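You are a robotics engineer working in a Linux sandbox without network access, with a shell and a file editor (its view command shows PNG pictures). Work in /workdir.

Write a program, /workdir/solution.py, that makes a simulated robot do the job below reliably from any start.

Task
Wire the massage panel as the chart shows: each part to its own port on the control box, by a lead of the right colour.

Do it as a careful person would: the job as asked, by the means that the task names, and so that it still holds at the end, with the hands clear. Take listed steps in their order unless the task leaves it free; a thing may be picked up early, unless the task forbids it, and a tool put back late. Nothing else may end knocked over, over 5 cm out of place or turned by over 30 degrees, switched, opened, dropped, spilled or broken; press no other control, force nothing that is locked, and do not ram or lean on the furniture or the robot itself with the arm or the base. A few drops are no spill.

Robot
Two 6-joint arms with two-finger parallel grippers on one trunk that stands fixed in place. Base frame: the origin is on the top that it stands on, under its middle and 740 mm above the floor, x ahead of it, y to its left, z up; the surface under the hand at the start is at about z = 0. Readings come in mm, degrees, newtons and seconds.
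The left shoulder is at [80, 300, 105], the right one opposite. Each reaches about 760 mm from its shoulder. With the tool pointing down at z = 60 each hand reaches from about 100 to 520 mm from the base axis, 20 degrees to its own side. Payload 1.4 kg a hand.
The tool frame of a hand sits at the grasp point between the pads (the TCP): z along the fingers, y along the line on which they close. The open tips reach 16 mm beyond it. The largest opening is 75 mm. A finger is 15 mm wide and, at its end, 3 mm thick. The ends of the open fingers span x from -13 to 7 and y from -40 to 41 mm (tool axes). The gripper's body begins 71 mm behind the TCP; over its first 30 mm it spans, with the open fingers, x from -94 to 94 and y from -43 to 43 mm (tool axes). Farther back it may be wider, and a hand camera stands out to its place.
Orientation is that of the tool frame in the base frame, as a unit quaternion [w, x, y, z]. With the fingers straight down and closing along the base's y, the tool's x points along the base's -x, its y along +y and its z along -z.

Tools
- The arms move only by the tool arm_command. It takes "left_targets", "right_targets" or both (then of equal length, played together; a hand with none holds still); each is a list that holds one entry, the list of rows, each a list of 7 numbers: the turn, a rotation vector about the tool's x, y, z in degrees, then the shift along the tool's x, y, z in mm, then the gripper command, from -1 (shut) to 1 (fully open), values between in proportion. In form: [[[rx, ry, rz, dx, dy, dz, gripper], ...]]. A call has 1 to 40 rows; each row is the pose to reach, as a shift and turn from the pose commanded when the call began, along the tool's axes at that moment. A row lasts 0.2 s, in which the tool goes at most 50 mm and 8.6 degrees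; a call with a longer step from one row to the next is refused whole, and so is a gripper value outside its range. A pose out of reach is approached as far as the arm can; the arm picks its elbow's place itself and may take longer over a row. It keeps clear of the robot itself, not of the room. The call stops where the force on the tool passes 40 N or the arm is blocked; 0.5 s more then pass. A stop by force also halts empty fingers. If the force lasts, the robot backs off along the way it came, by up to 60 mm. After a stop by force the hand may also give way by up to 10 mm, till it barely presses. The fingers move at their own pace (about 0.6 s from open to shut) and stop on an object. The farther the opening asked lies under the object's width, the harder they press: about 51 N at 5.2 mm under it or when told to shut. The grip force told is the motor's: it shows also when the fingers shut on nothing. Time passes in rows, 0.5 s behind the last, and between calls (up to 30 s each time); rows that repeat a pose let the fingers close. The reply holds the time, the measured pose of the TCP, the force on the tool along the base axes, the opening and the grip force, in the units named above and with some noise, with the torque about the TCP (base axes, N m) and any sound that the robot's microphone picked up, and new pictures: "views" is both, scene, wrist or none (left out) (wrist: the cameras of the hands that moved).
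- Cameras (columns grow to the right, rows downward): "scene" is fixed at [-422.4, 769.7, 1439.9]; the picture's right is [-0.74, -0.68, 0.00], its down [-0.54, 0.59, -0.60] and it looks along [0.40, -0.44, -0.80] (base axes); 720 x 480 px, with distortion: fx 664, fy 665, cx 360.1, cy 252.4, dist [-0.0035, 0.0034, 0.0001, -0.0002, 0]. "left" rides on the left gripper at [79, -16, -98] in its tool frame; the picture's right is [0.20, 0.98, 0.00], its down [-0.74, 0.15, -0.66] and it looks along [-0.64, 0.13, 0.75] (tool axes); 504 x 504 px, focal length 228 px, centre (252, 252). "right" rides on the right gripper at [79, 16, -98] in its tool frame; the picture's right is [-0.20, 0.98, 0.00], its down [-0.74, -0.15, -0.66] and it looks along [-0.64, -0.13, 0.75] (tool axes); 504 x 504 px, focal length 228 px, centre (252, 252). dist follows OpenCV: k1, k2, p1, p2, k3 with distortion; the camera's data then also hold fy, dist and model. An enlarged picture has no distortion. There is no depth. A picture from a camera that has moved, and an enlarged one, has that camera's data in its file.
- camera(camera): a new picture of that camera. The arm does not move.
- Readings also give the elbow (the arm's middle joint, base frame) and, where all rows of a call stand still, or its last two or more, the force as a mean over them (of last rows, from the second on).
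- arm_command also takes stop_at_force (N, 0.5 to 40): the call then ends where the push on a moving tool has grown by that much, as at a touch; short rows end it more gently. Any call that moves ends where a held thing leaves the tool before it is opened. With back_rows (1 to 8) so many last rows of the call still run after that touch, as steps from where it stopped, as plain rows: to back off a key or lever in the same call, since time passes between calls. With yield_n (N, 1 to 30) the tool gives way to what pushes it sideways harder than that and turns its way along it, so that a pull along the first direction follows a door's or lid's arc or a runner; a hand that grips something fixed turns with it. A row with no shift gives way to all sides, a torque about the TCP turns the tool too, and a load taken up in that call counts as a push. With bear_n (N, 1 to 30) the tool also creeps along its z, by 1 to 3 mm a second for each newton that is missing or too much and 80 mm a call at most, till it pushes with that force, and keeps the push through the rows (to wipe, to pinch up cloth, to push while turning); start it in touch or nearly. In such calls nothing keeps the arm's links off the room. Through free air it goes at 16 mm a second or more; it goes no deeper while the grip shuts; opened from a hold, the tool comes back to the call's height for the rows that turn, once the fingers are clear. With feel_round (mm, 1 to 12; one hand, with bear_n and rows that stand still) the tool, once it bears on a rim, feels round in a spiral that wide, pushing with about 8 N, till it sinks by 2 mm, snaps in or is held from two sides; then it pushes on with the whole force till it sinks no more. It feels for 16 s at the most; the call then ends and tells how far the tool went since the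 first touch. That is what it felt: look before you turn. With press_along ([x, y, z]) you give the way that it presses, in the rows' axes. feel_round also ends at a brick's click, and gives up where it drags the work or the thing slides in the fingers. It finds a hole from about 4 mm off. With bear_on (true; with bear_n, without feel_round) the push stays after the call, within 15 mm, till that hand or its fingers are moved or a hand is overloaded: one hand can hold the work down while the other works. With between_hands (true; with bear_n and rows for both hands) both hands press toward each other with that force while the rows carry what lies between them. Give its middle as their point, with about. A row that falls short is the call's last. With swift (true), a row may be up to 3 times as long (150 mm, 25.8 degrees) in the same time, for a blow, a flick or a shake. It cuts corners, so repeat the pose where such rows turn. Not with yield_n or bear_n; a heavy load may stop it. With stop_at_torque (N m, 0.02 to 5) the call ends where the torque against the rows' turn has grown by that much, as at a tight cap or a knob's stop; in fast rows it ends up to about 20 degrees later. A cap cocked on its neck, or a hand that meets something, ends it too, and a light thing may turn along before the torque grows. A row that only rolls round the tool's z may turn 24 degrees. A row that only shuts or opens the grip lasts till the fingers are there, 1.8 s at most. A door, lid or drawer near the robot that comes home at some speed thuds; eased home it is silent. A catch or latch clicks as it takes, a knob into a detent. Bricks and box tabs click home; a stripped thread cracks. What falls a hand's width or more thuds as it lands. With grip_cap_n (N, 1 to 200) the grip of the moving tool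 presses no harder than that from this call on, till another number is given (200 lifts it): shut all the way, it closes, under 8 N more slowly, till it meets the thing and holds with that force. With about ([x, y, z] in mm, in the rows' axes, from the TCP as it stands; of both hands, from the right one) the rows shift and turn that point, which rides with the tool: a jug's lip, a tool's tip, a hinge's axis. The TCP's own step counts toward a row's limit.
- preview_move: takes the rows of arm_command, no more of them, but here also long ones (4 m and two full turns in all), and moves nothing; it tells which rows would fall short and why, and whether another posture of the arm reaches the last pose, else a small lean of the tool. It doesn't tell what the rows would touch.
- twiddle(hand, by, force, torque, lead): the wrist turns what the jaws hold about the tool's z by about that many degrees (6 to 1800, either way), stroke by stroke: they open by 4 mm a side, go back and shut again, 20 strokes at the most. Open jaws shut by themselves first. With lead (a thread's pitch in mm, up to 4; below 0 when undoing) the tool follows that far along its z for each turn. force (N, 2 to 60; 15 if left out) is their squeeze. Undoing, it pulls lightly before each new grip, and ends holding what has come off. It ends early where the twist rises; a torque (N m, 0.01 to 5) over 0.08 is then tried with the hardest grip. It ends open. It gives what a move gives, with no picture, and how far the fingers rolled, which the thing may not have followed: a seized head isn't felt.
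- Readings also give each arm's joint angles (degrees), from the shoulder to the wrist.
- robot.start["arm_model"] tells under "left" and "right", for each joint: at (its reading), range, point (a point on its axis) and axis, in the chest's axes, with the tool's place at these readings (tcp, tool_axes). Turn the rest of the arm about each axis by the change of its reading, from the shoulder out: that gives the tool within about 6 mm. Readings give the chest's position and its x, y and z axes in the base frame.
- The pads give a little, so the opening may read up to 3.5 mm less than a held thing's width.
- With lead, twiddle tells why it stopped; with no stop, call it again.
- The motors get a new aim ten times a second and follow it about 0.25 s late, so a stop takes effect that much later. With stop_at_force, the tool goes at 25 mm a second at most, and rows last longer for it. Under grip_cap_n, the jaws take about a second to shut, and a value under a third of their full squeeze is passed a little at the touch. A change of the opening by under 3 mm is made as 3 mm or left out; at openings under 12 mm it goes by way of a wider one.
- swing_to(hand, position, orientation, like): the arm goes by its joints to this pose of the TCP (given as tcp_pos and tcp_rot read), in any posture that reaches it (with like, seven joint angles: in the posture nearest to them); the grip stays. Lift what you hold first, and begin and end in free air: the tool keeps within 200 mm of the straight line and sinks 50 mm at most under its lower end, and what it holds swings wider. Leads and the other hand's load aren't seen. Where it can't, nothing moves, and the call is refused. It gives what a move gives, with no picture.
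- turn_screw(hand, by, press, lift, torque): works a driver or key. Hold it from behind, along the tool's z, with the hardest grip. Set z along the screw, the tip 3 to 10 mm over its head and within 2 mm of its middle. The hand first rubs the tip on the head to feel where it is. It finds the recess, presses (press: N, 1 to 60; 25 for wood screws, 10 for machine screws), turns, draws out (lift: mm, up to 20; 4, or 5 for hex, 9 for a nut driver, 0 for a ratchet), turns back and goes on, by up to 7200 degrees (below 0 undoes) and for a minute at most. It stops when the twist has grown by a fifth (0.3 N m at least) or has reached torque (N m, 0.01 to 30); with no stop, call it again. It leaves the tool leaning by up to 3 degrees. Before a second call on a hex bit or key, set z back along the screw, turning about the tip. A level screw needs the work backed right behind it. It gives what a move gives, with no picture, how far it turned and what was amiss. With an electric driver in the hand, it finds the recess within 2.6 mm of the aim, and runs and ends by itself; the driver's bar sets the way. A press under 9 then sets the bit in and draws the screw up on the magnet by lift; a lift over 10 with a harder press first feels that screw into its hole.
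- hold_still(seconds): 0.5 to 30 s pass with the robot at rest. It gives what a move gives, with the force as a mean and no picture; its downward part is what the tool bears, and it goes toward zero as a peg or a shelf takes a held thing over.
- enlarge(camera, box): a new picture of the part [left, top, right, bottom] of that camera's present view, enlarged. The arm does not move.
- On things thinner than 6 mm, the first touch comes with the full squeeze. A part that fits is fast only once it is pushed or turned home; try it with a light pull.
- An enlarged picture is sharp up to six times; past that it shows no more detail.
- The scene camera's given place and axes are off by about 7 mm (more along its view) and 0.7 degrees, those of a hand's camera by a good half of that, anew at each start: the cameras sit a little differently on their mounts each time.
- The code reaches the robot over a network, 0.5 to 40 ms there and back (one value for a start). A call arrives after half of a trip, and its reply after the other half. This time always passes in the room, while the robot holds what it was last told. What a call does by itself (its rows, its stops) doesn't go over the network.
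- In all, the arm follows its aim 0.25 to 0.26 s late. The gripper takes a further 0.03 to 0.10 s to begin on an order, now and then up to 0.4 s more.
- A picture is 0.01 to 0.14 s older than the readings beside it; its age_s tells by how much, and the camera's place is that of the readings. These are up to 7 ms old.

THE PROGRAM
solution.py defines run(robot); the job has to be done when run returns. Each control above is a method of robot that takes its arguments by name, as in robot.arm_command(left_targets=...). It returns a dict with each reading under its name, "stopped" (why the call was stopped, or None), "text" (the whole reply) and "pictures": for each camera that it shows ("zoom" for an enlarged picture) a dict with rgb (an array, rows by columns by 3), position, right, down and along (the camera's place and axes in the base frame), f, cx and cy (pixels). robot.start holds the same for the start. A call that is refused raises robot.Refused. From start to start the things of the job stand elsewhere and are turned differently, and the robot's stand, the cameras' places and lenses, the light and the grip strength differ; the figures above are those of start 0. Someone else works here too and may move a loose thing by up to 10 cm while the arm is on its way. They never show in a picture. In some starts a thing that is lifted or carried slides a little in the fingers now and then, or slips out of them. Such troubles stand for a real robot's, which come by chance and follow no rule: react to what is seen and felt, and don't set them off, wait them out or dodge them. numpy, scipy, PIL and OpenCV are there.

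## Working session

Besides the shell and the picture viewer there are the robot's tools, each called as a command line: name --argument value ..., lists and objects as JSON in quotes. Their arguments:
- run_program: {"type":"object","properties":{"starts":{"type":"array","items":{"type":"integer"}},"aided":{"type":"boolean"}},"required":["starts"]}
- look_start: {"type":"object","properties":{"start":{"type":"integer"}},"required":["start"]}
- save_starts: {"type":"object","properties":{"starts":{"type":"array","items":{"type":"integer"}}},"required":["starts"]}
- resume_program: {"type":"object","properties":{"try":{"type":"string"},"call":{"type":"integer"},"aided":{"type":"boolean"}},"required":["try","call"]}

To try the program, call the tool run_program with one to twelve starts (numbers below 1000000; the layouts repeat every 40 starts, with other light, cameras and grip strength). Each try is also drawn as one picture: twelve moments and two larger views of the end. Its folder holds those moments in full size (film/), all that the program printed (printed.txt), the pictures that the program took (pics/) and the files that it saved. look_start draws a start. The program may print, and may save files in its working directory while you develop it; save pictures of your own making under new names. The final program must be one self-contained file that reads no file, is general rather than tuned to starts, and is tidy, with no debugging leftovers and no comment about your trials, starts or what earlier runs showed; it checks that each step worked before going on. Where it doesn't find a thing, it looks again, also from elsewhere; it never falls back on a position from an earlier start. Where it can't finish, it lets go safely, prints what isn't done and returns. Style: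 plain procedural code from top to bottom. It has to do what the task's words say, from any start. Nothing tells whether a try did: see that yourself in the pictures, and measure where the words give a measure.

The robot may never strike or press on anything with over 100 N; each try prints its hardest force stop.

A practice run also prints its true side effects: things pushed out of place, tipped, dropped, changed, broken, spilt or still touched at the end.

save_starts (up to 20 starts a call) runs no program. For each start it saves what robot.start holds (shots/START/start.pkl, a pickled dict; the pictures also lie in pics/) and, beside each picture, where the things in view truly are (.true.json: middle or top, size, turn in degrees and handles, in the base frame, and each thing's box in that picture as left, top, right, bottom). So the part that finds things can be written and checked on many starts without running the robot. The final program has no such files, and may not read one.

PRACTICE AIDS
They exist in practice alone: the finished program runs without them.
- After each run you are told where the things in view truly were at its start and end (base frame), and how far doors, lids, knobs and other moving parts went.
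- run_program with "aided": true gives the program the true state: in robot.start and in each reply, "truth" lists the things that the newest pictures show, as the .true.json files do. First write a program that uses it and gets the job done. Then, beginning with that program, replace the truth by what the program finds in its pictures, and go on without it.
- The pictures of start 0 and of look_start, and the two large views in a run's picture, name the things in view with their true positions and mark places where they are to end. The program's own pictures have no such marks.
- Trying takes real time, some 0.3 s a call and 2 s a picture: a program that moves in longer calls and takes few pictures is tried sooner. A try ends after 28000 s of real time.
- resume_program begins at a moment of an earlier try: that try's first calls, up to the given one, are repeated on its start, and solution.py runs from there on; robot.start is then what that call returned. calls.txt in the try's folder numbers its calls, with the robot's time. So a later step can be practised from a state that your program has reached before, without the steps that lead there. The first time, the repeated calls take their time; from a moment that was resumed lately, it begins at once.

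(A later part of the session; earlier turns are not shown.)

```bash
cd /workdir/src && cat p2.py
```

```text
# ---------------------------------------------------------------- pictures

def camera_pose(data):
    u, _, v = np.linalg.svd(np.stack([data["right"], data["down"], data["along"]], axis=1))
    return pose(u @ v, data["position"])


def true_mount(arm, error):
    return pose(from_rotvec(error[9:12]) @ arm.mount[:3, :3], arm.mount[:3, 3] + error[12:15])


def take_picture(arm, around=None, zoom=1.0):
    """A picture of the hand's camera, enlarged around a point if one is given."""
    if around is None:
        data = arm.robot.camera(camera=arm.name)["pictures"][arm.name]
    else:
        size = arm.lens["rgb"].shape[0]
        x, y, z = apply(invert(tool_now(arm) @ true_mount(arm, arm.error)), around)
        middle = np.array([arm.lens["cx"], arm.lens["cy"]]) + arm.lens["f"] * np.array([x, y]) / z
        width = int(size / zoom)
        left, top = (int(v) for v in np.clip(middle - width / 2, 0, size - width))
        box = [left, top, left + width, top + width]
        data = arm.robot.enlarge(camera=arm.name, box=box)["pictures"]["zoom"]
    joints = inverse(camera_pose(data) @ invert(arm.mount), arm.side)
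    tool = true_pose(arm, joints, arm.error)
    return SimpleNamespace(rgb=np.asarray(data["rgb"], np.float32), f=data["f"], joints=joints,
                           centre=np.array([data["cx"], data["cy"]]) - .5, tool=tool,
                           camera=tool @ true_mount(arm, arm.error))


def project(picture, points, camera=None):
    p = apply(invert(picture.camera if camera is None else camera), points)
    return picture.centre + picture.f * p[..., :2] / np.maximum(p[..., 2:], 1e-3)


def on_level(picture, pixels, z):
    """The places at height z that the pixels show."""
    xy = (np.asarray(pixels, float) - picture.centre) / picture.f
    rays = np.concatenate([xy, np.ones_like(xy[..., :1])], axis=-1) @ picture.camera[:3, :3].T
    eye = picture.camera[:3, 3]
    return eye + rays * (z - eye[2]) / np.minimum(rays[..., 2:], -1e-3)


def sample(picture, image, points):
    pixels = project(picture, points).astype(np.float32).clip(-9, 9999)
    return cv2.remap(image, pixels, None, cv2.INTER_LINEAR, borderMode=cv2.BORDER_REPLICATE)


def top_view(picture, corner, size, grain):
    """The picture as seen from above on the level of `corner`; rows run along x."""
    x, y = np.mgrid[0:size[0]:grain, 0:size[1]:grain]
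    pixels = project(picture, np.stack([x, y, 0 * x], axis=-1) + corner).astype(np.float32)
    return cv2.remap(picture.rgb, pixels.clip(-9, 9999), None, cv2.INTER_CUBIC)


def features(picture, blur):
    """Per pixel, the log of the brightness, of red over blue, and of green over the other two."""
    smooth = cv2.GaussianBlur(picture.rgb, (0, 0), blur)
    red, green, blue = np.log(smooth + 8).transpose(2, 0, 1)
    return np.dstack([np.log(smooth.max(axis=2) + 8), red - blue, green - (red + blue) / 2])


def climb(score, start, spread, rounds=12, tries=250):
    """The best parameters near `start`, by sampling ever closer around the best ones."""
    noise = np.random.default_rng(0).standard_normal((rounds, tries, len(start)))
    middle, shape = np.array(start, float), np.diag(np.array(spread, float))
    for draws in noise:
        guesses = middle + draws @ shape.T
        best = guesses[np.argsort(-score(guesses))[:tries // 8]]
        away = best - middle
        shape = np.linalg.cholesky(.8 * away.T @ away / len(best) + .2 * shape @ shape.T)
        middle = best.mean(axis=0)
    return middle, score(middle[None])[0]


def stance_for(place, azimuth, tilt, held):
    """The stance that has the tool's point `held` at `place`."""
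    return apply(hand_pose(place, azimuth, tilt, held), PAD), azimuth, tilt


def viewing(arm, target, distance, azimuth, tilt, past=(40, 0, 25)):
    """The stance in which the camera sees the target beyond the tool's point `past`."""
    eye = arm.mount[:3, 3]
    return stance_for(target, azimuth, tilt, eye + distance * unit(past - eye))


# ---------------------------------------------------------------- panel and calibration

def find_holes(picture, middle, size):
    """Places of the empty sockets around `middle`: dark holes in a ring on white."""
    grain, half = .5, 21
    corner = at_height(np.asarray(middle[:2]) - np.asarray(size) / 2, SOCKET_TOP)
    view = top_view(picture, corner, size, grain)
    offsets = np.mgrid[-half:half + 1, -half:half + 1]
    out = np.hypot(*offsets) * grain
    pattern = (1 - (out < 2.6) - .5 * (abs(out - 7.5) < 1)).astype(np.float32)
    match = cv2.matchTemplate(view.min(axis=2), cv2.GaussianBlur(pattern, (0, 0), 1.5),
                              cv2.TM_CCOEFF_NORMED)
    bright, holes = view.max(axis=2), []
    for peak in np.argwhere((match == cv2.dilate(match, np.ones((15, 15)))) & (match > .6)):
        centre = peak + float(half)
        for _ in range(4):
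            patch = cv2.getRectSubPix(bright, out.shape, (centre[1], centre[0]))
            white = np.median(patch[abs(out - 5.1) < .6])
            weight = np.clip(.8 * white - patch, 0, None) * (out < 4.6)
            centre += (offsets * weight).sum(axis=(1, 2)) / (weight.sum() + 1e-6)
        if patch[half, half] < .75 * white and np.percentile(patch[abs(out - 4.8) < .4], 8) > .7 * white:
            holes.append(corner + [*(centre * grain), 0])
    return np.array(holes).reshape(-1, 3)


def find_ring(picture, socket):
    """Where the picture shows a socket, by the ring around it, which may be partly hidden."""
    image = np.log(cv2.GaussianBlur(picture.rgb.min(axis=2), (0, 0), 1.5) + 8)
    spokes = np.array([heading(azimuth) for azimuth in range(0, 360, 6)])
    centre = socket
    for width, grain in ((9, .4), (.6, .1)):
        centres = centre + np.pad(np.mgrid[-width:width:grain, -width:width:grain].reshape(2, -1).T,
                                  ((0, 0), (0, 1)))
        inner, first, second, outer = (sample(picture, image, centres[:, None] + radius * spokes)
                                       for radius in (6.25, 7.1, 8.3, 9.15))
        edges = np.minimum(inner - first, outer - second).clip(0)
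        scores = (edges / (edges + .2)).mean(axis=1)
        centre = centres[scores.argmax()]
    note('   ring',centre-socket,scores.max())
    return centre if scores.max() > .15 else socket


def find_motor(picture, motor):
    """Where the picture shows a motor, by the rim of its white top on the side away from the camera."""
    image = np.log(cv2.GaussianBlur(picture.rgb.min(axis=2), (0, 0), 1.5) + 8)
    away = azimuth_of(motor - picture.camera[:3, 3])
    spokes = np.array([heading(away + swing) for swing in range(-90, 91, 6)])
    centre = motor
    for width, grain in ((24, 1), (1.5, .25)):
        centres = centre + np.pad(np.mgrid[-width:width:grain, -width:width:grain].reshape(2, -1).T,
                                  ((0, 0), (0, 1)))
        inner, outer = (sample(picture, image, centres[:, None] + (MOTOR_RADIUS + out) * spokes)
                        for out in (-1.2, 1.2))
        scores = np.tanh(2 * (inner - outer)).mean(axis=1)
        centre = centres[scores.argmax()]
    note('   rim',centre-motor,scores.max())
    return centre if scores.max() > .3 else motor


def white_rims():
    """Points around the panel's white blocks and their outward normals, as complex numbers."""
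    rims = []
    for middle, half, radius, _ in BLOCKS[1:]:
        for way in np.exp(1j * np.radians(np.arange(5, 360, 10))):
            if radius:
                rims.append((complex(*middle) + radius * way, way))
            else:
                across, along = abs(way.real), abs(way.imag)
                normal = np.sign(way.real) if across > along else 1j * np.sign(way.imag)
                rims.append((complex(*middle) + complex(half[0] * way.real, half[1] * way.imag)
                             / max(across, along), normal))
    return np.array(rims).T


def find_panel_shift(picture):
    """How far the panel has been shifted and turned, by the outlines of its white blocks, and the fit."""
    rims, normals = white_rims()
    eye = complex(*picture.camera[:2, 3])

    def score(x, image, slack):
        turned = np.exp(1j * np.radians(x[:, 2:]))
        points, outward = x[:, :1] + 1j * x[:, 1:2] + turned * rims, turned * normals
        z = np.where(((eye - points) / outward).real > 0, PANEL_TOP + 2, SOCKET_TOP)
        inner, outer = (sample(picture, image, np.stack([p.real, p.imag, z], axis=-1))
                        for p in (points - slack * outward, points + slack * outward))
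        return np.tanh(2 * (inner - outer)).mean(axis=1)

    coarse, fine = (np.log(cv2.GaussianBlur(picture.rgb.min(axis=2), (0, 0), blur) + 8) for blur in (2.5, .7))
    guesses = np.mgrid[-112:113:8., -112:113:8., -42:43:6.].reshape(3, -1).T
    best = guesses[score(guesses, coarse, 8).argmax()]
    best, _ = climb(lambda x: score(x, coarse, 4), best, [5, 5, 3], 8)
    return climb(lambda x: score(x, fine, 1.5), best, [2, 2, 1], 8)


def camera_from_sockets(picture, holes):
    """The camera's pose in the panel's frame and the number of sockets that agree on it."""
    if len(holes) < 5:
        return None, 0
    seen, known = holes[:, 0] + 1j * holes[:, 1], SOCKETS[:, 0] + 1j * SOCKETS[:, 1]
    a, b, c, d = np.indices((len(seen), len(seen), len(known), len(known))).reshape(4, -1)
    with np.errstate(all="ignore"):
        scale = (seen[a] - seen[b]) / (known[c] - known[d])
    fits = (a < b) & (abs(scale - 1) < .25) & (abs(known[c] - known[d]) > 50)
    placed = seen[a[fits], None] + scale[fits, None] * (known - known[c[fits], None])
    misses = abs(placed[:, :, None] - seen)
    pixels, best = project(picture, holes), (None, 0)
    for guess in np.argsort(-np.exp(-(misses.min(axis=2) / 5) ** 2).sum(axis=1))[:4]:
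        used, partner = misses[guess].min(axis=1) < 6, misses[guess].argmin(axis=1)
        start = picture.camera[:3, 3] + (SOCKETS - holes[partner])[used].mean(axis=0)
        x = np.zeros(6)

        def camera(x):
            return pose(from_rotvec(x[:3]) @ picture.camera[:3, :3], start + x[3:])

        def residual(x):
            off = project(picture, SOCKETS[used], camera(x)) - pixels[partner[used]]
            return np.r_[off.ravel() / .2, x[:3] / 3, x[3:] / 15]

        for limit in (6, 3, 1):
            if used.sum() >= 4:
                x = least_squares(residual, x, loss="soft_l1").x
                off = np.linalg.norm(project(picture, SOCKETS, camera(x))[:, None] - pixels, axis=2)
                used, partner = off.min(axis=1) < limit, off.argmin(axis=1)
        if used.sum() > best[1]:
            best = camera(x), used.sum()
    return best


def fit_errors(arm):
    """Fit the arm's errors to all its views of the panel and of its own fingertips."""
    def residual(error):
        parts, mount = [(error - arm.usual) / ERROR_SPREAD], true_mount(arm, error)
        for joints, camera in arm.views:
            off = invert(camera) @ true_pose(arm, joints, error) @ mount
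            parts += [(apply(off, 170 * UP) - 170 * UP) / .6, to_rotvec(off[:3, :3]) / .25]
        for point, ray in arm.fingertips:
            p = apply(invert(mount), point)
            parts.append((p[:2] - ray * p[2]) / .15)
        return np.concatenate(parts)

    arm.error = least_squares(residual, arm.error, loss="soft_l1", x_scale=ERROR_SPREAD).x


def learn_from_panel(arm):
    picture = take_picture(arm)
    camera, count = camera_from_sockets(picture, find_holes(picture, (0, 0), (320, 420)))
    if count >= 7:
        arm.views.append((picture.joints, camera))
        fit_errors(arm)


def learn_from_fingertips(arm):
    """Find the fingertips in the picture, each opening serving as the other's background."""
    shots, found, offsets = [], [], []
    for gap in (50, 20):
        set_gap(arm, gap)
        picture = take_picture(arm, apply(tool_now(arm), PAD), 3)
        shots.append((reading(arm, "finger_gap"), picture,
                      cv2.GaussianBlur(picture.rgb.max(axis=2), (0, 0), 1)))
    for (gap, picture, image), (_, _, behind) in zip(shots, shots[::-1]):
        for side in (-1, 1):
            tip = np.array([4.3, side * (gap / 2 + 1.6), 16])
            expected, below = project(picture, apply(picture.tool, [tip, tip - 10 * UP]))
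            near = np.hypot(*(np.indices(image.shape)[::-1] - expected[:, None, None])) < 50
            changed = near & (image < .8 * behind)
            if changed.sum() < 150:
                return False
            finger = changed & (image < .5 * (behind + np.median(image[changed])))
            finger = cv2.morphologyEx(finger.astype(np.uint8), cv2.MORPH_OPEN, np.ones((3, 3)))
            _, labels, stats, _ = cv2.connectedComponentsWithStats(finger)
            if len(stats) < 2:
                return False
            pixels = np.argwhere(labels == 1 + stats[1:, 4].argmax())[:, ::-1]
            along = unit(expected - below)
            depth = pixels @ along
            end = pixels[depth > depth.max() - 4].mean(axis=0)
            end += along * (depth.max() - end @ along)
            found.append((tip, (end - picture.centre) / picture.f))
            offsets.append(end - expected)
    if np.ptp(offsets, axis=0).max() > 14:
        return False
    arm.fingertips = found
    arm.table = np.median(features(picture, 2)[:len(image) // 2], axis=(0, 1))
    fit_errors(arm)
    return True


def find_panel(job):
    """Look over the table for the pattern of sockets, and make the panel's frame the world's."""
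    for x, y, arm in product((390, 300), (80, 380), job.arms):
        take_turn(job, arm)
        target = np.array([x, y * arm.side, SOCKET_TOP])
        azimuth = azimuth_of(base_of(arm) - target)
        travel(arm, viewing(arm, target, 270, azimuth, 15))
        picture = take_picture(arm)
        camera, count = camera_from_sockets(picture, find_holes(picture, target, (500, 600)))
        if count >= 8:
            shift = -apply(picture.camera @ invert(camera), SOCKET_TOP * UP)[:2]
            for each in job.arms:
                each.usual[6:8] = each.error[6:8] = shift
            arm.views.append((picture.joints, camera))
            fit_errors(arm)
            return True
    return False


def calibrate(job, arm):
    """Learn an arm's errors by looking at the panel from several sides."""
    base = base_of(arm)
    if span(base, (0, 0)) > 600:
        return False
    take_turn(job, arm)
    target = 30 * unit(base) + SOCKET_TOP * UP
    for swing, tilt, distance in ((0, 10, 240), (-55, 30, 230), (-100, 10, 210), (-50, -5, 190),
                                  (10, 30, 220), (55, 0, 200), (100, 20, 220)):
        azimuth = azimuth_of(base) + swing
        travel(arm, viewing(arm, target, distance, azimuth, tilt), 130)
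        learn_from_panel(arm)
    for x, y in ((-150, 290), (-60, 290), (-210, 60), (-210, 200), (0, 330)):
        table = np.array([x, y * np.sign(base[1]), 0])
        azimuth = azimuth_of(base - table)
        travel(arm, viewing(arm, table, 260, azimuth, -10, PAD), 130)
        if learn_from_fingertips(arm):
            return len(arm.views) >= 3
    return False
```

```bash
cd /workdir/src && cat p3.py
```

```text
# ---------------------------------------------------------------- seeing plugs

# A plug's place is the middle of its body (24 mm long, 12 mm square); its axis points to the pin.
BODY_HALF, RELIEF_END = 12.0, -20.0
PINS = {"grey": (10, 2.75), "red": (10, 2.75), "yellow": (10, 2.75), "blue": (14, 1.75)}
# Body colours against the table's, as log ratios: red to blue, green to the other two.
TINTS = {"grey": (-.1, -.02), "red": (1.05, -.48), "yellow": (1.3, .48), "blue": (-1, -.08)}
GOOD_FIT = .55


def nose(colour):
    """From the middle of a plug's body to the end of its pin."""
    return BODY_HALF + PINS[colour][0]


def plug_axis(azimuth, pitch):
    a, p = np.radians(azimuth), np.radians(pitch)
    return np.stack([np.cos(p) * np.cos(a), np.cos(p) * np.sin(a), -np.sin(p)], axis=-1)


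def plug_outline(colour):
    """Points on a plug's outline. Each row: along the axis, across it, in depth, outward along
    the picture of the axis, whether it is on the body's side, the outward normal, and a weight,
    which is below zero where there must be no edge."""
    tip, pin = nose(colour), PINS[colour][1]
    rows = [(tip, u * pin, .6 * pin, 0, 0, 0, 1, 1.5) for u in (-.3, 0, .3)]
    rows += [(-10, u, -4, -2, 0, 0, -1, 1) for u in (-4, -2, 0, 2, 4)]
    rows += [(RELIEF_END, u, -2.3, 0, 0, 0, -1, 1) for u in (-1, 0, 1)]
    for side in (-1, 1):
        rows += [(s, 0, 0, 0, side, side, 0, 1) for s in np.linspace(-9, 9, 7)]
        rows += [(s, side * pin, 0, 0, 0, side, 0, 1) for s in np.linspace(15.5, tip - 2.5, 4)]
        rows += [(s, side * (5.25 + s / 7.3), 0, 0, 0, side, 0, .7) for s in (-15.5, -17, -18.5)]
        rows += [(s, side * 1.75, 0, 0, 0, side, 0, .5) for s in (-22, -25)]
        rows += [(10, side * u, 4, 2, 0, 0, 1, 1.5) for u in (3.6, 4.3)]
        rows += [(10, 0, 4, k, side, side, 0, -1.5) for k in (4, 6)]
    return np.array(rows, float).T


def plug_scores(picture, image, colour, centres, axes, slack, rolls=0):
    """How well each guess at a plug fits the picture: edges along its outline, and its colours."""
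    def normed(v):
        return v / (np.linalg.norm(v, axis=-1, keepdims=True) + 1e-9)

    def dot(a, b):
        return (a * b).sum(axis=-1, keepdims=True)

    def look(points):
        return sample(picture, image, points)

    def place(*terms):
        return sum(np.atleast_2d(amount)[..., None] * way[:, None] for amount, way in terms)

    sight = normed(centres - picture.camera[:3, 3])
    across = normed(np.cross(axes, sight))
    along = np.cross(sight, across)
    deep = np.cross(across, axes)
    deep *= np.where(dot(deep, along) < 0, -1, 1)
    skew = np.arccos(abs(dot(normed(np.cross(UP, axes)), across)).clip(0, 1)) + np.radians(rolls)
    half_width = 2 + 4 * (abs(np.cos(skew)) + abs(np.sin(skew)))
    s, u, t, k, on_side, out_u, out_k, weight = plug_outline(colour)
    from_behind = (dot(sight, axes) > 0) & (out_k < 0) & (abs(u) < 3)
    t = np.where(from_behind, np.where(s == RELIEF_END, 1.75, 3.4), t)
    edge = centres[:, None] + place((s, axes), (u + on_side * half_width, across), (t, deep), (k, along))

    def contrast(step):
        return np.linalg.norm((look(edge + step) - look(edge - step)) * [1, 2.5, 2.5], axis=-1)

    sharp = (contrast(slack * place((out_u, across), (out_k, along)))
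             - .6 * contrast(slack * place((out_k, across), (out_u, along)))).clip(0)
    sharp /= sharp + .2
    groups = (on_side < 0, on_side > 0, s >= 10, (s < 0) & (on_side == 0))
    weakest = np.min([sharp[:, group & (weight > 0)].mean(axis=1) for group in groups], axis=0)

    body = look(centres[:, None] + place((np.repeat([-8, -4, 0, 4, 8], 2), axes), ([-2.5, 2.5] * 5, across)))
    relief = look(centres[:, None] + place(([-16.5, -18], axes), ([-1, -1], deep)))
    tint = np.array(TINTS[colour])
    off_colour = np.linalg.norm(body[..., 1:] - tint, axis=-1) / (.07 + .45 * np.linalg.norm(tint))
    pin = look(centres[:, None] + place(([16, 17.5, 19], axes)))
    over_relief = [np.clip(part[..., 0].mean(axis=1) - relief[..., 0].mean(axis=1), -.6, .7)
                   for part in (body, pin)]
    return (.7 * sharp @ weight / weight.sum() + .4 * weakest + .15 * sum(over_relief)
            - .3 * (np.linalg.norm(pin[:, 1:, 1:], axis=-1) - .15).clip(0, .6).mean(axis=1)
            - .25 * np.minimum(off_colour ** 2, 2).mean(axis=1) - .4 * body[..., 0].std(axis=1))


def resting_height(centres, azimuth, pitch, roll):
    """Height of the body's middle when a plug rests there with its pin pitched down."""
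    p, r = np.radians(pitch), np.radians(roll)
    tips = centres + 20 * plug_axis(azimuth, pitch)
    return np.maximum(ground(centres) + 6 * (abs(np.cos(r)) + abs(np.sin(r))) * np.cos(p) + 9 * abs(np.sin(p)),
                      ground(tips) + 21 * np.sin(p) + 2.5 * np.cos(p))


def discord(earlier, centres, axes):
    """How badly guesses at a plug agree with an earlier sight of it, which tells little of depth."""
    ray, axis = unit(earlier.centre - earlier.eye), plug_axis(earlier.azimuth, earlier.pitch)
    off = centres - earlier.centre
    return (3 * np.log1p((np.cross(off, ray) ** 2).sum(axis=1) / 3.5 ** 2) + (off @ ray / 12) ** 2
            + (axes @ unit(np.cross(ray, axis)) / .06) ** 2 + ((axes - axis) ** 2).sum(axis=1) / .4 ** 2)


def fit_lying_plug(picture, image, colour, centre, azimuth, pitch, roll=0, earlier=None):
    """Refine a guess. A plug most likely rests on something, lies flat and isn't seen end on."""
    eye = picture.camera[:3, 3]
    sight = (centre - eye) / (eye - centre)[2]

    def placed(x):
        return centre + x[:, :3] * [1, 1, 0] - x[:, 2:3] * sight, plug_axis(x[:, 3], x[:, 4])

    def score(x):
        centres, axes = placed(x)
        afloat = centres[:, 2] - resting_height(centres, x[:, 3], x[:, 4], roll)
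        doubt = (np.log1p((afloat / 2) ** 2) + (np.minimum(afloat, 0) / 5) ** 2 + roll / 45
                 + 2 - 2 * np.exp(-(x[:, 4] / (8 + roll / 6)) ** 2) + 40 * (abs(axes @ unit(sight)) - .65).clip(0)
                 + (discord(earlier, centres, axes) if earlier else ((x[:, 4] - pitch) / 15) ** 2))
        return plug_scores(picture, image, colour, centres, axes, .9, roll) - .015 * doubt

    x, fit = climb(score, [0, 0, 0, azimuth, pitch], [1.2, 1.2, 5 if earlier else 2.4, 5, 6])
    return SimpleNamespace(colour=colour, centre=placed(x[None])[0][0], azimuth=x[3] % 360,
                           pitch=x[4], roll=roll, fit=fit, eye=eye)


def blurred_views(arm, picture, place):
    """The picture's features against the table's, for a coarse and for a fine fit at that place."""
    per_mm = picture.f / np.linalg.norm(picture.camera[:3, 3] - place)
    return [features(picture, max(mm * per_mm, .5)) - arm.table for mm in (1.2, .6)]


def find_again(arm, picture, earlier):
    """The best fit of a plug close to where an earlier picture showed it, on a face or on an edge."""
    coarse, fine = blurred_views(arm, picture, earlier.centre)
    shifts = np.arange(-15, 16, 1.5)
    centres = earlier.centre + np.array([(x, y, 0) for x in shifts for y in shifts])
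    plugs = []
    for pitch in (0, 12, 25, 40, 55):
        guesses = []
        for azimuth in earlier.azimuth + np.arange(-32, 33, 8):
            axes = np.tile(plug_axis(azimuth, pitch), (len(centres), 1))
            doubt = discord(earlier, earlier.centre[None], axes[:1])[0]
            scores = plug_scores(picture, coarse, earlier.colour, centres, axes, 1.6) - .005 * doubt
            guesses.append((scores.max(), centres[scores.argmax()], azimuth))
        _, centre, azimuth = max(guesses, key=lambda guess: guess[0])
        for roll in (0, 45):
            height = resting_height(centre[None], azimuth, pitch, roll)[0]
            guess = on_level(picture, project(picture, centre), height)
            plugs.append(fit_lying_plug(picture, fine, earlier.colour, guess, azimuth, pitch, roll, earlier))
    return max(plugs, key=lambda plug: plug.fit)


def behind_hand(arm, picture, points):
    """Which of the points are hidden by the fingers or lie outside the picture."""
    hidden = np.zeros(picture.rgb.shape[:2], np.uint8)
    half = reading(arm, "finger_gap") / 2
    for side in (-1, 1):
        finger = [(x, side * (half + y), z) for x, y, z in (
            (7, 0, 16), (7, 3, 16), (-8, 0, 16), (-8, 3, 16), (7, 30, -45), (7, 0, -70),
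            (7, 30, -70), (-97, 0, -48), (-97, 30, -48))]
        corners = project(picture, apply(picture.tool, finger)).astype(np.int32)
        cv2.fillConvexPoly(hidden, cv2.convexHull(corners), 1)
    pixels = project(picture, points).astype(np.float32).clip(-9, 9999).reshape(-1, 1, 2)
    return cv2.remap(hidden, pixels, None, cv2.INTER_NEAREST, borderValue=1).ravel() > 0


def find_plugs(job, arm, picture, colour, middle, radius, pitches):
    """The plugs of a colour that lie around `middle`, found from their black strain reliefs."""
    corner = at_height(np.asarray(middle[:2]) - radius, 15.0)
    view = np.log(top_view(picture, corner, (2 * radius, 2 * radius), 1).max(axis=2).clip(0) + 8)
    disc = cv2.getStructuringElement(cv2.MORPH_ELLIPSE, (13, 13))
    view = cv2.GaussianBlur(view, (0, 0), 1.3)
    spots = cv2.morphologyEx(view, cv2.MORPH_CLOSE, disc) - view
    peaks = np.argwhere((spots == cv2.dilate(spots, np.ones((7, 7)))) & (spots > .2))
    places = corner + np.pad(peaks[np.argsort(-spots[tuple(peaks.T)])], ((0, 0), (0, 1)))
    places = places[to_chart(job, places) > 2]
    if not len(places):
        return []
    places = places[~behind_hand(arm, picture, places)][:80]

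    coarse, fine = blurred_views(arm, picture, middle)
    azimuths, pitch, length = (a.ravel() for a in np.meshgrid(np.arange(0, 360, 7.5), pitches, [15.5, 18]))
    axes, guesses = plug_axis(azimuths, pitch), []
    for place in places:
        pixel = project(picture, place)
        floor = ground(on_level(picture, pixel, ground(place) + 8))
        centres = on_level(picture, pixel, floor + 6 + .55 * pitch[:, None]) + length[:, None] * axes
        scores = plug_scores(picture, coarse, colour, centres, axes, 1.6)
        best = scores.argmax()
        guesses.append((scores[best], centres[best], azimuths[best], pitch[best]))
    guesses = [guess for guess in sorted(guesses, key=lambda guess: -guess[0])[:8] if guess[0] > .25]
    plugs = sorted((fit_lying_plug(picture, fine, colour, *guess[1:]) for guess in guesses),
                   key=lambda plug: -plug.fit)
    return [plug for i, plug in enumerate(plugs)
            if plug.fit > GOOD_FIT and not behind_hand(arm, picture, plug.centre)[0]
            and all(span(plug.centre, better.centre) > 14 for better in plugs[:i])]


def held_axis(angle):
    """A held plug's axis in tool axes; `angle` runs from the fingers toward the camera."""
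    a = np.radians(angle)
    return np.stack([np.sin(a), 0 * a, np.cos(a)], axis=-1)


def held_plug(colour, angle, ahead, fit=0.0):
    """A plug in the fingers whose middle is `ahead` of the pads', with its tip in tool axes."""
    tip = PAD + (ahead + nose(colour)) * held_axis(angle) - .5 * held_axis(angle + 90)
    return SimpleNamespace(colour=colour, angle=angle, ahead=ahead, fit=fit, tip=tip)


def fit_held_plug(arm, picture, colour, angle, at_wall):
    """How the plug sits in the fingers, from the edges that run across it.

    Its angle is likely to be near the given one; at a wall, which hides the pin, it has to be.
    """
    eye = true_mount(arm, arm.error)[:3, 3]
    image = features(picture, .3 * picture.f / np.linalg.norm(PAD - eye)) - arm.table
    ahead, angles = (a.ravel() for a in np.meshgrid(np.arange(-8, 18, .2), np.arange(-10., 112)))
    axes, near = held_axis(angles), held_axis(angles + 90)
    centres = PAD + ahead[:, None] * axes - .5 * near
    away = (((centres - eye) * axes).sum(axis=1) > 0)[:, None]
    onward = np.cross([0, 1, 0], unit(PAD - eye))

    def look(along, toward_eye, across, shift=0.0):
        points = centres + along * axes + toward_eye * near + shift * onward
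        return sample(picture, image, apply(picture.tool, points[:, None] + np.outer(across, [0, 1, 0])))

    def step(along, toward_eye, across, shift=0.0):
        return look(along, toward_eye, across, shift + .5) - look(along, toward_eye, across, shift - .5)

    def edge(change):
        size = np.linalg.norm(change * [1, 2.5, 2.5], axis=-1)
        return (size / (size + .25)).mean(axis=1)

    def brighter(change):
        return (change[..., 0] / (abs(change[..., 0]) + .25)).mean(axis=1)

    radius, facing = PINS[colour][1], np.where(away, 1, -1)
    body = np.concatenate([look(s, 6, [-2, 2]) for s in (-9, -5, 0, 5, 9)], axis=1)
    relief = np.concatenate([look(s, 3, [0]) for s in (-15.5, -17, -18.5)], axis=1)
    tint = np.array(TINTS[colour])
    off_colour = np.linalg.norm(body[..., 1:] - tint, axis=-1) / (.12 + .6 * np.linalg.norm(tint))
    tip = step(nose(colour) - .3, .5 * radius * facing, np.array([-.35, 0, .35]) * radius)
    fit = (.7 * edge(tip) * (not at_wall)
           + .5 * edge(step(10, 4 * facing, [-3.7, 3.7], 2))
           + .5 * edge(np.where(away[..., None], step(10, 4, [-2, 0, 2], 2), step(12, radius, [-1, 0, 1])))
           - .5 * edge(look(10, 4, [-2, 0, 2], 1) - look(7, 4, [-2, 0, 2], 1))
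           + brighter(np.where(away[..., None], step(-12, 3.6, [-1, 0, 1]), step(-10, 4, [-1, 0, 1], -2)))
           - .6 * brighter(step(RELIEF_END + .3, np.where(away, 1.75, 2.5), [-.6, 0, .6]))
           + .5 * np.clip(np.median(body[..., 0], axis=1) - relief[..., 0].max(axis=1), -1, .7)
           - .5 * np.minimum(off_colour ** 2, 2).mean(axis=1))
    surprise = (angles - angle) ** 2
    best = np.argmax(fit - (surprise / 2500 if at_wall else np.minimum(surprise / 900, .15)))
    return held_plug(colour, angles[best], ahead[best], fit[best])


def find_pin_offset(picture, held):
    """How far the held plug's pin stands to the side of the middle between the fingers."""
    image, radius = features(picture, 1), PINS[held.colour][1]
    offsets = np.arange(-1.5, 1.6, .1)
    pin = held.tip - np.outer(np.linspace(2.5, PINS[held.colour][0] - 3, 5), held_axis(held.angle))

    def edge(across):
        inner, outer = (sample(picture, image, apply(picture.tool, pin + np.outer(offsets + y, [0, 1, 0])[:, None]))
                        for y in (across - .35, across + .35))
        size = np.linalg.norm(inner - outer, axis=-1)
        return (size / (size + .15)).mean(axis=1)

    left, right = edge(-radius), edge(radius)
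    return offsets[np.argmax(left + right + np.minimum(left, right) - (offsets / 5) ** 2)]


def holding(arm):
    return 8.5 < reading(arm, "finger_gap") < 17


def see_held_plug(arm, angle, at_wall=False):
    if not holding(arm):
        raise RuntimeError("the plug is not in the fingers")
    picture = take_picture(arm, apply(tool_now(arm), PAD + 5 * held_axis(angle)), 3.6)
    held = fit_held_plug(arm, picture, arm.held.colour, angle, at_wall)
    held.tip[1] = 0 if at_wall else find_pin_offset(picture, held)
    return held


def measure_plug(arm):
    """Measure how the plug sits in the fingers, lifting the hand where something hides it.

    An earlier measurement stands unless a good view tells otherwise.
    """
    likely, arm.held.fit = arm.held.angle, min(arm.held.fit, 1.75)
    for lift in (0, 15, 15):
        if lift:
            rise(arm, lift, 10)
        arm.held = max(arm.held, see_held_plug(arm, likely), key=lambda held: held.fit)
        if arm.held.fit > 1.85:
            break
    if arm.held.fit < 1.4:
        raise RuntimeError("the plug is not to be seen in the fingers")
    if not (-6.5 < arm.held.ahead < 14 and arm.held.angle < 109):
        raise RuntimeError("the plug sits badly in the fingers")
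```

```bash
cd /workdir/src && sed -n 1,400p p4.py
```

```text
# ---------------------------------------------------------------- planning

def spare(job, arm, point, azimuth, tilt, room=8, margin=2):
    """True if the arm can stand there, and a little higher, with room around the hand."""
    T = hand_pose(point, azimuth, tilt)
    higher = hand_pose(point + 18 * UP, azimuth, tilt)
    return min(reach(arm, T), reach(arm, higher)) > margin and clearance(job, T) > room and clear_of_shoulder(arm, T)


def floor_under(plug):
    return min(ground(plug.centre), plug.centre[2])


def finger_room(T, gap, floor):
    """How far the fingertips, opened to `gap`, stay above those parts of the panel that are higher than `floor`."""
    tips = apply(T, [(x, side * (gap / 2 + y), z) for side in (-1, 1)
                     for x, y, z in ((-8, 3, 16), (5, 3, 16), (-11, 4, 10), (-14, 6, 4), (7, 6, 4))])
    under = ground(tips, 1.5)
    return (tips[:, 2] - under)[under > floor].min(initial=20)


def plan_pick(job, arm, plug, reverse=False, slack=0):
    """The handiest grip by which the arm can take a plug, best well behind its middle; or None.

    The camera stands on the side of the pin, or in `reverse` on that of the cord. Beside an edge,
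    the fingers open less, come down off centre, or at worst brush it. `slack` narrows the margins.
    """
    liked, floor = 10 if reverse else max(-15, plug.pitch - 62), floor_under(plug)
    centre, axis = plug.centre, plug_axis(plug.azimuth, plug.pitch)
    if plug.pitch < 10 and centre[2] < floor + 10:
        centre, axis = at_height(centre, floor + 6.2), heading(plug.azimuth)
    ways = [(swing, OPEN_GAP, 0) for swing in range(-30, 31, 10) if abs(swing) <= 20 + 3 * slack]
    ways += [(0, NARROW_GAP, aside) for aside in range(-1 - slack, 2 + slack)]
    options = sorted((2 * abs(swing) + abs(tilt - liked) + 2 * (OPEN_GAP - gap) + 20 * abs(aside) + 12 * (7 - back)
                      + 15 * brush, plug.azimuth + 180 * reverse + swing, tilt, gap, aside, back, brush)
                     for swing, gap, aside in ways for tilt in range(-25, 35, 5) for brush in (0, 4)
                     for back in ((1,) if reverse else (7, 5, 3, 1)) if -68 < tilt - plug.pitch < 14 + slack)
    for cost, azimuth, tilt, gap, aside, back, brush in options:
        point = centre - back * axis + aside * heading(azimuth + 90)
        if (finger_room(hand_pose(point, azimuth, tilt), gap, floor) > -brush
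                and spare(job, arm, point + 2 * UP, azimuth, tilt, 8 - slack, 2 - slack / 2)):
            return SimpleNamespace(cost=cost, point=point, azimuth=azimuth, tilt=tilt, gap=gap, back=back)
    return None


def plan_drag(job, arm, plug):
    """The way over the free table, and the hand's tilt, to drag a plug so that its lead follows; or None.

    Near the chart, the hand leans away from it.
    """
    likely = plug.pitch < 15 and (plug.fit > .65 or not ground(plug.centre, 22))
    grip = likely and plan_pick(job, arm, plug, reverse=True)
    if not grip:
        return None
    for swing, (length, tilt) in product((0, 20, -20, 40, -40, 60, -60, 80, -80),
                                         ((60, grip.tilt), (60, 35), (45, 35))):
        way = (length + swing ** 2 / 80) * heading(plug.azimuth + swing)
        path = plug.centre + np.outer([.3, .65, 1], way)
        x, y, _ = apply(invert(job.room), path[-1])
        if (x < CHART_FOOT and abs(y) < 380 and not ground(path[-1], 25) and ground(path, 22).max() <= PANEL_TOP
                and min(clearance(job, eased_pose(arm, point, grip.azimuth, tilt)) for point in path) > 10):
            return way, tilt
    return None


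def view_blocked(job, arm, socket, azimuth):
    """True if a seated plug would stand between the camera and the socket."""
    sight = heading(azimuth + 8 * arm.side)[:2]
    others = [np.subtract(other, socket) for other in job.seated]
    return any(0 < other @ sight < 50 and abs(other @ [sight[1], -sight[0]]) < 11 for other in others)


def plan_insertion(job, arm, socket, liked, tilts=range(LEAST_TILT, 42, 4)):
    """An azimuth close to `liked`, and a tilt, at which the arm can plug into a socket, or None."""
    def cost(azimuth, tilt):
        elbow = joints_for(arm, hand_pose(point, azimuth, tilt))[2]
        return (abs(azimuth - liked) + 3 * abs(tilt - tilts[0]) + 3 * max(62 - elbow, 0)
                + 45 * view_blocked(job, arm, socket, azimuth))

    point = at_height(socket, SOCKET_TOP + 16)
    options = sorted((cost(azimuth, tilt), azimuth, tilt) for azimuth in liked + np.arange(-170, 180, 10)
                     for tilt in tilts)
    return next((SimpleNamespace(cost=cost, azimuth=azimuth, tilt=tilt) for cost, azimuth, tilt in options
                 if spare(job, arm, point, azimuth, tilt, 15)), None)


def plan_wall(job, arm, most_tilt, near, azimuth, anchor=None):
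    """A place on a motor's side, the way toward it and the hand's tilt, to stand a plug upright; or None.

    It should be close to `near` and take little turning from `azimuth`. If the lead has a seated end,
    it must be within reach of that and should face away from it, lest the cord wind round the plug.
    The less the tilt, the better the camera tells where the wall is.
    """
    def turning(point, one, other):
        return abs(twist(arm, point, one) - twist(arm, point, other))

    options = []
    for motor in MOTORS:
        plugged = any(span(motor, socket) < 1 for socket in job.seated)
        for inward in range(0, 360, 15):
            point = motor - MOTOR_RADIUS * heading(inward)
            cost = span(point, near) + .5 * turning(point, inward, azimuth) + 150 * plugged
            if anchor is None:
                options.append((cost, point, inward))
            elif span(point, anchor) < 190:
                askew = turning(point, inward, azimuth_of(point[:2] - anchor))
                options.append((cost + .5 * askew + 100 * (askew > 90), point, inward))
    return next(((point, inward, tilt) for _, point, inward in sorted(options, key=lambda option: option[0])
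                 for tilt in range(LEAST_TILT, most_tilt + 1, 4)
                 if spare(job, arm, point + 6 * heading(inward) + 12 * UP, inward, tilt)
                 and spare(job, arm, point - 28 * heading(inward) + 10 * UP, inward, max(tilt, 30))), None)


def plan_second_end(job, plug, anchor, socket, slack=0):
    """Which arm brings the free end of a lead from `anchor` to the socket, and how; or None."""
    liked = azimuth_of(np.subtract(socket, anchor))
    if plug.colour == "yellow":
        liked += SLACK_TURN["left" if plug.centre[1] > 0 else "right"]
    plans = []
    for arm in job.arms:
        grip = plan_pick(job, arm, plug, slack=slack)
        fitting = grip and plan_insertion(job, arm, socket, liked)
        wall = fitting and plan_wall(job, arm, fitting.tilt, socket, grip.azimuth, anchor)
        if wall:
            plans.append(SimpleNamespace(arm=arm, wall=wall, azimuth=fitting.azimuth, tilt=fitting.tilt,
                                         cost=.5 * fitting.cost + grip.cost + .3 * span(wall[0], socket)))
    return min(plans, key=lambda plan: plan.cost, default=None)


def crosses_lead(job, start, end):
    """True if the way between two places, seen from above, cuts a lead that is in at both ends."""
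    def left_of(a, b, point):
        return wrap(azimuth_of(np.subtract(point, a)) - azimuth_of(np.subtract(b, a))) > 0

    return any(left_of(start, end, a) != left_of(start, end, b) and left_of(a, b, start) != left_of(a, b, end)
               for _, a, b in WIRING.values() if a in job.seated and b in job.seated)


def plan_first_end(job, arm, lead):
    """To which side of the box the arm lays a lead out, and how it plugs it into its port; or None.

    An arm that faces the panel best lays the slackest leads to the front left, away from the other ports.
    """
    ways = [(0, 90 * side, at_height((-10, lead.port[1] + 215 * side), 15)) for side in (-1, 1)]
    if faces_panel(arm) and span(lead.port, lead.socket) < 110:
        ways.append((-400, 135, at_height(lead.port, 15) + 215 * heading(135)))
    plans = []
    for cost, way, spot in ways:
        free_end, askew = (SimpleNamespace(colour=lead.colour, centre=spot + 10 * UP, azimuth=azimuth, pitch=40)
                           for azimuth in (way, way - 20 * np.sign(way)))
        then = plan_second_end(job, free_end, lead.port, lead.socket)
        fitting = then and plan_insertion(job, arm, lead.port, wrap(way + 180))
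        if fitting:
            cost += (fitting.cost + then.cost + .3 * span(spot, lead.socket) + max(span(spot, base_of(arm)) - 640, 0)
                     + 150 * crosses_lead(job, spot[:2], lead.port) + 120 * (not plan_pick(job, then.arm, askew)))
            plans.append(SimpleNamespace(arm=arm, azimuth=fitting.azimuth, tilt=fitting.tilt, cost=cost, spot=spot))
    return min(plans, key=lambda plan: plan.cost, default=None)


# ---------------------------------------------------------------- looking for plugs

def nearest_arm(job, place):
    return min(job.arms, key=lambda arm: span(base_of(arm), place))


def look_at(job, place, distance, azimuth=None, least_tilt=-20):
    """Bring the nearest arm's camera over a place, as steeply as it may; return that arm, or None."""
    arm = nearest_arm(job, place)
    if azimuth is None:
        azimuth = azimuth_of(base_of(arm) - place)
    for closer, swing, tilt in product((0, 30), (0, 30, -30, 60, -60, 90, -90), range(least_tilt, 45, 5)):
        goal = viewing(arm, place, distance - closer, azimuth + swing, tilt)
        T = hand_pose(*goal)
        if reach(arm, T) > 2 and clearance(job, T) > 15 and clear_of_shoulder(arm, T):
            take_turn(job, arm)
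            if abs(reading(arm, "finger_gap") - OPEN_GAP) > 4:
                set_gap(arm, OPEN_GAP)
            travel(arm, goal)
            return arm
    return None


def look_for(job, colour, place, radius, pitches, azimuth=None):
    """The loose plugs of a colour around a place, except those that have fooled the hand three times."""
    arm = look_at(job, place, 280, azimuth)
    if not arm:
        return []
    plugs = find_plugs(job, arm, take_picture(arm, place, 210 / radius), colour, place, radius, pitches)
    return [plug for plug in plugs if sum(span(plug.centre, missed) < 10 for missed in job.missed) < 3
            and all(np.linalg.norm(np.cross(unit(plug.centre - plug.eye), at_height(socket, 52) - plug.eye)) > 18
                    for socket in job.seated)]


def find_loose_lead(job, lead, plans):
    """Search the table for a plug of the lead's colour, and for the plan of an arm that can take it.

    Returns them, or None, and the plugs that were seen but are out of reach.
    """
    best = min(plans, key=lambda plan: plan.cost)
    near = best.spot if faces_panel(best.arm) and lead.colour == "grey" else base_of(best.arm)
    side = USUAL_SIDE.get(lead.colour, 1 if near[1] > 0 else -1)
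    rows = [(-170, 145), (-170, 290)] if lead.colour == "yellow" else [(-170, 290), (-170, 145)]
    rows += [(-50, 320), (80, 300), (-40, 130), (80, 120)]
    aside = 55 * heading(140 * lead.searches) * (lead.searches > 0)
    places = [apply(job.room, (x, y * way, 6)) + aside for x, y in rows for way in (side, -side)]
    seen = []
    for place in lead.lost_at[-1:] + places:
        plugs = [plug for plug in look_for(job, lead.colour, at_height(place, 6), 150, (0, 20))
                 if all(span(plug.centre, spot) > 90 for spot in job.abandoned)]
        options = [(plan.cost + grip.cost + .5 * abs(plug.centre[1]) - 100 * plug.fit, plug, plan)
                   for plug in plugs for plan in plans
                   for grip in [plan_pick(job, plan.arm, plug, slack=min(lead.searches, 4))] if grip]
        if options:
            return min(options, key=lambda option: option[0])[1:], seen
        seen += plugs
    return None, seen


def check_pitch(job, plug):
    """From above, a flat plug can pass for a steep one; a look from its side tells which it is."""
    azimuth = min(plug.azimuth + 90, plug.azimuth - 90, key=lambda azimuth: heading(azimuth)[0])
    arm = plug.pitch > 12 and look_at(job, plug.centre, 200, azimuth, 20)
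    if not arm:
        return plug
    again = find_again(arm, take_picture(arm, plug.centre, 3), plug)
    note(' side',plug,again)
    return again if again.fit > .65 else plug


def find_free_end(job, lead, anchor):
    """Look for the plug at the other end of a seated one: where it was laid, then all around.

    Beside the panel, where other grey leads may lie, it has to point away from the seated end.
    """
    outward = azimuth_of(lead.spot[:2] - anchor)
    views = [(place, None) for place in lead.lost_at[-1:]]
    views += [(lead.spot, outward + swing) for swing in np.sign(wrap(180 - outward)) * np.array([50, 0, -40])]
    views += [(anchor + 130 * heading(outward + swing)[:2], None) for swing in (0, 50, -50, 110, -110, 180)]
    for place, azimuth in views:
        plugs = look_for(job, lead.colour, at_height(place, 15), 100, (5, 25, 50), azimuth)
        for plug in sorted(plugs, key=lambda plug: span(plug.centre, place) - 200 * plug.fit):
            askew = abs(wrap(plug.azimuth - azimuth_of(plug.centre[:2] - anchor)))
            if (plug.fit > .68 and span(plug.centre, anchor) < 265
                    and (askew < 50 or ground(plug.centre, 22) or lead.colour != "grey")):
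                return check_pitch(job, plug)
    return None


def look_at_panel(job, distance, azimuth=None):
    arm = look_at(job, SOCKET_TOP * UP, distance, azimuth)
    if not arm:
        raise RuntimeError("the panel is out of sight")
    return take_picture(arm)


def follow_panel(job):
    """If the panel has shifted since the first look, move the frame with it. Returns a picture of it."""
    for _ in range(3):
        picture = look_at_panel(job, 300, 180)
        (x, y, angle), fit = find_panel_shift(picture)
        seen = pose(turn(2, angle), (x, y, 0))
        if job.first_seen is None:
            job.first_seen = seen
        back = job.first_seen @ invert(seen)
        note('panel',-back[:2,3],-azimuth_of(back[:3,0]),fit)
        if fit < .4 or np.linalg.norm(apply(back, MOTORS) - MOTORS, axis=1).max() < 2.5:
            break
        job.room = back @ job.room
        for arm in job.arms:
            arm.error[6:9] += apply(back, base_of(arm)) - base_of(arm)
            arm.error[0] += azimuth_of(back[:3, 0])
    return picture


def check_panel(job):
    """Follow the panel, and forget the seated plugs whose sockets show empty from two sides."""
    def showing_empty(sockets, picture):
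        holes = find_holes(picture, (0, 0), (280, 360))
        return [socket for socket in sockets if any(span(socket, hole) < 7 for hole in holes)]

    suspects = showing_empty(job.seated, follow_panel(job))
    if suspects:
        note('suspects',suspects)
        for socket in showing_empty(suspects, look_at_panel(job, 350)):
            del job.seated[socket]


# ---------------------------------------------------------------- handling a plug

def approach(job, arm, sighted, reverse=False):
    """Look at a plug from close by and bring the open fingers just over it. Returns it with its grip."""
    def best_grip():
        return plan_pick(job, arm, plug, reverse) or plan_pick(job, arm, plug, reverse, slack=4)

    take_turn(job, arm)
    job.missed.append(sighted.centre)
    plug, height = sighted, SAFE_HEIGHT
    grip = best_grip()
    for _ in range(3):
        travel(arm, (grip.point - 10 * heading(grip.azimuth) + 40 * UP, grip.azimuth, grip.tilt), height)
        before, plug, height = plug, find_again(arm, take_picture(arm, plug.centre, 2.5), sighted), 0
        grip = best_grip()
        note('pick',plug,grip)
        if plug.fit < GOOD_FIT or not grip:
            raise RuntimeError("the plug can't be taken where it was seen")
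        if span(before.centre, plug.centre) < 8 and abs(wrap(before.azimuth - plug.azimuth)) < 15:
            break
    if abs(reading(arm, "finger_gap") - grip.gap) > 3:
        set_gap(arm, grip.gap)
    glide(arm, (grip.point + 25 * UP, grip.azimuth, grip.tilt))
    settle(arm, hand_pose(grip.point + 13 * UP, grip.azimuth, grip.tilt))
    if span(stance(arm)[0], grip.point) > 12:
        raise RuntimeError("the hand can't get over the plug")
    return plug, grip


def lower_around(arm, grip):
    """Lower the fingers around a plug as far as what lies under them lets them; return where they are to shut.

    If one comes down on a neighbouring plug, they try again closer to the sides of this one.
    """
    for attempt, aside in enumerate((0, 0, 2, -2)):
        point = grip.point + aside * heading(grip.azimuth + 90)
        if attempt:
            rise(arm, max(point[2] + 14 - stance(arm)[0][2], 4), 5)
            set_gap(arm, NARROW_GAP)
            settle(arm, hand_pose(point + 13 * UP, grip.azimuth, grip.tilt))
        move(arm, hand_pose(point - 2.5 * UP, grip.azimuth, grip.tilt), step=3, stop_at_force=26)
        note('  probe',stance(arm)[0]-point,reading(arm,'wrist_force'))
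        if stance(arm)[0][2] < point[2] + 3.3 or (reading(arm, "wrist_force")[2] < 15 and not arm.reply["stopped"]):
            break
        note('  BLOCKED')
    return at_height(point, stance(arm)[0][2] + 1.2)


def close_on(arm, plug, grip):
    """Take hold of the plug that lies under the open fingers.

    Gripped corner to corner, it is taken again with the hand rolled, so that it turns flat.
    """
    def rolled(angle):
        R = from_rotvec(angle * plug_axis(grip.azimuth, plug.pitch)) @ level[:3, :3]
        return pose(R, grip.point + 2 * UP - R @ PAD)

    grip.point = lower_around(arm, grip)
    level = hand_pose(grip.point, grip.azimuth, grip.tilt)
    move(arm, level)
    squeeze(arm)
    note('  gap',reading(arm,'finger_gap'),reading(arm,'finger_force'))
    for T in sorted((rolled(22), rolled(-22)), key=lambda T: -finger_room(T, 30, floor_under(plug))):
        if reading(arm, "finger_gap") > 13.5:
            set_gap(arm, 24)
            move(arm, T, step=3)
            squeeze(arm)
            note('  rolled gap','%.1f'%T[2,1],reading(arm,'finger_gap'),reading(arm,'finger_force'),stance(arm)[0][2])
    if not holding(arm):
        raise RuntimeError("the fingers missed the plug")


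def pick(job, arm, sighted):
    """Take a plug by its body, once more if the fingers have only its rear, and lift it a little."""
    plug, grip = approach(job, arm, sighted)
    close_on(arm, plug, grip)
    arm.held = held_plug(plug.colour, 90 - plug.pitch + grip.tilt, grip.back)
    seen = see_held_plug(arm, arm.held.angle)
    if seen.fit > 1.35 and seen.ahead > 11:
        note('  REGRIP')
        arm.held = None
        set_gap(arm, NARROW_GAP + 3)
        grip.point = grip.point + (seen.ahead - 5) * plug_axis(grip.azimuth, 90 - seen.angle + grip.tilt)
        move(arm, hand_pose(at_height(grip.point, stance(arm)[0][2] + 3), grip.azimuth, grip.tilt), step=3)
        close_on(arm, plug, grip)
        arm.held = held_plug(plug.colour, seen.angle, 5)
    glide(arm, (grip.point + 40 * UP - 15 * heading(grip.azimuth), grip.azimuth, grip.tilt), step=15)
    measure_plug(arm)
    job.missed.pop()


def draw_out(job, plugs):
    """Drag a lead on by its far plug, if it is among these, as its near one lies too close to an arm."""
    pairs = [(plug, nearest_arm(job, plug.centre)) for plug in plugs]
    for plug, arm in sorted(pairs, key=lambda pair: -span(pair[0].centre, base_of(pair[1])) - 100 * pair[0].fit):
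        drag = plan_drag(job, arm, plug)
        if drag:
            note('DRAW OUT',plug,drag)
            way, tilt = drag
            plug, grip = approach(job, arm, plug, reverse=True)
            close_on(arm, plug, grip)
            glide(arm, *((at_height(grip.point + share * way, height), grip.azimuth, tilt)
                         for share, height in ((.1, grip.point[2] + 15), (1, 22), (1, 11))), step=8)
            let_go(arm)
            job.missed.pop()
            return True
    return False


def carry(arm, goal, landing):
    """Lift a whole lead, land its far end, and draw it out from there to `goal`.

    The lead goes round the panel's front where there is room, and else high over it.
```

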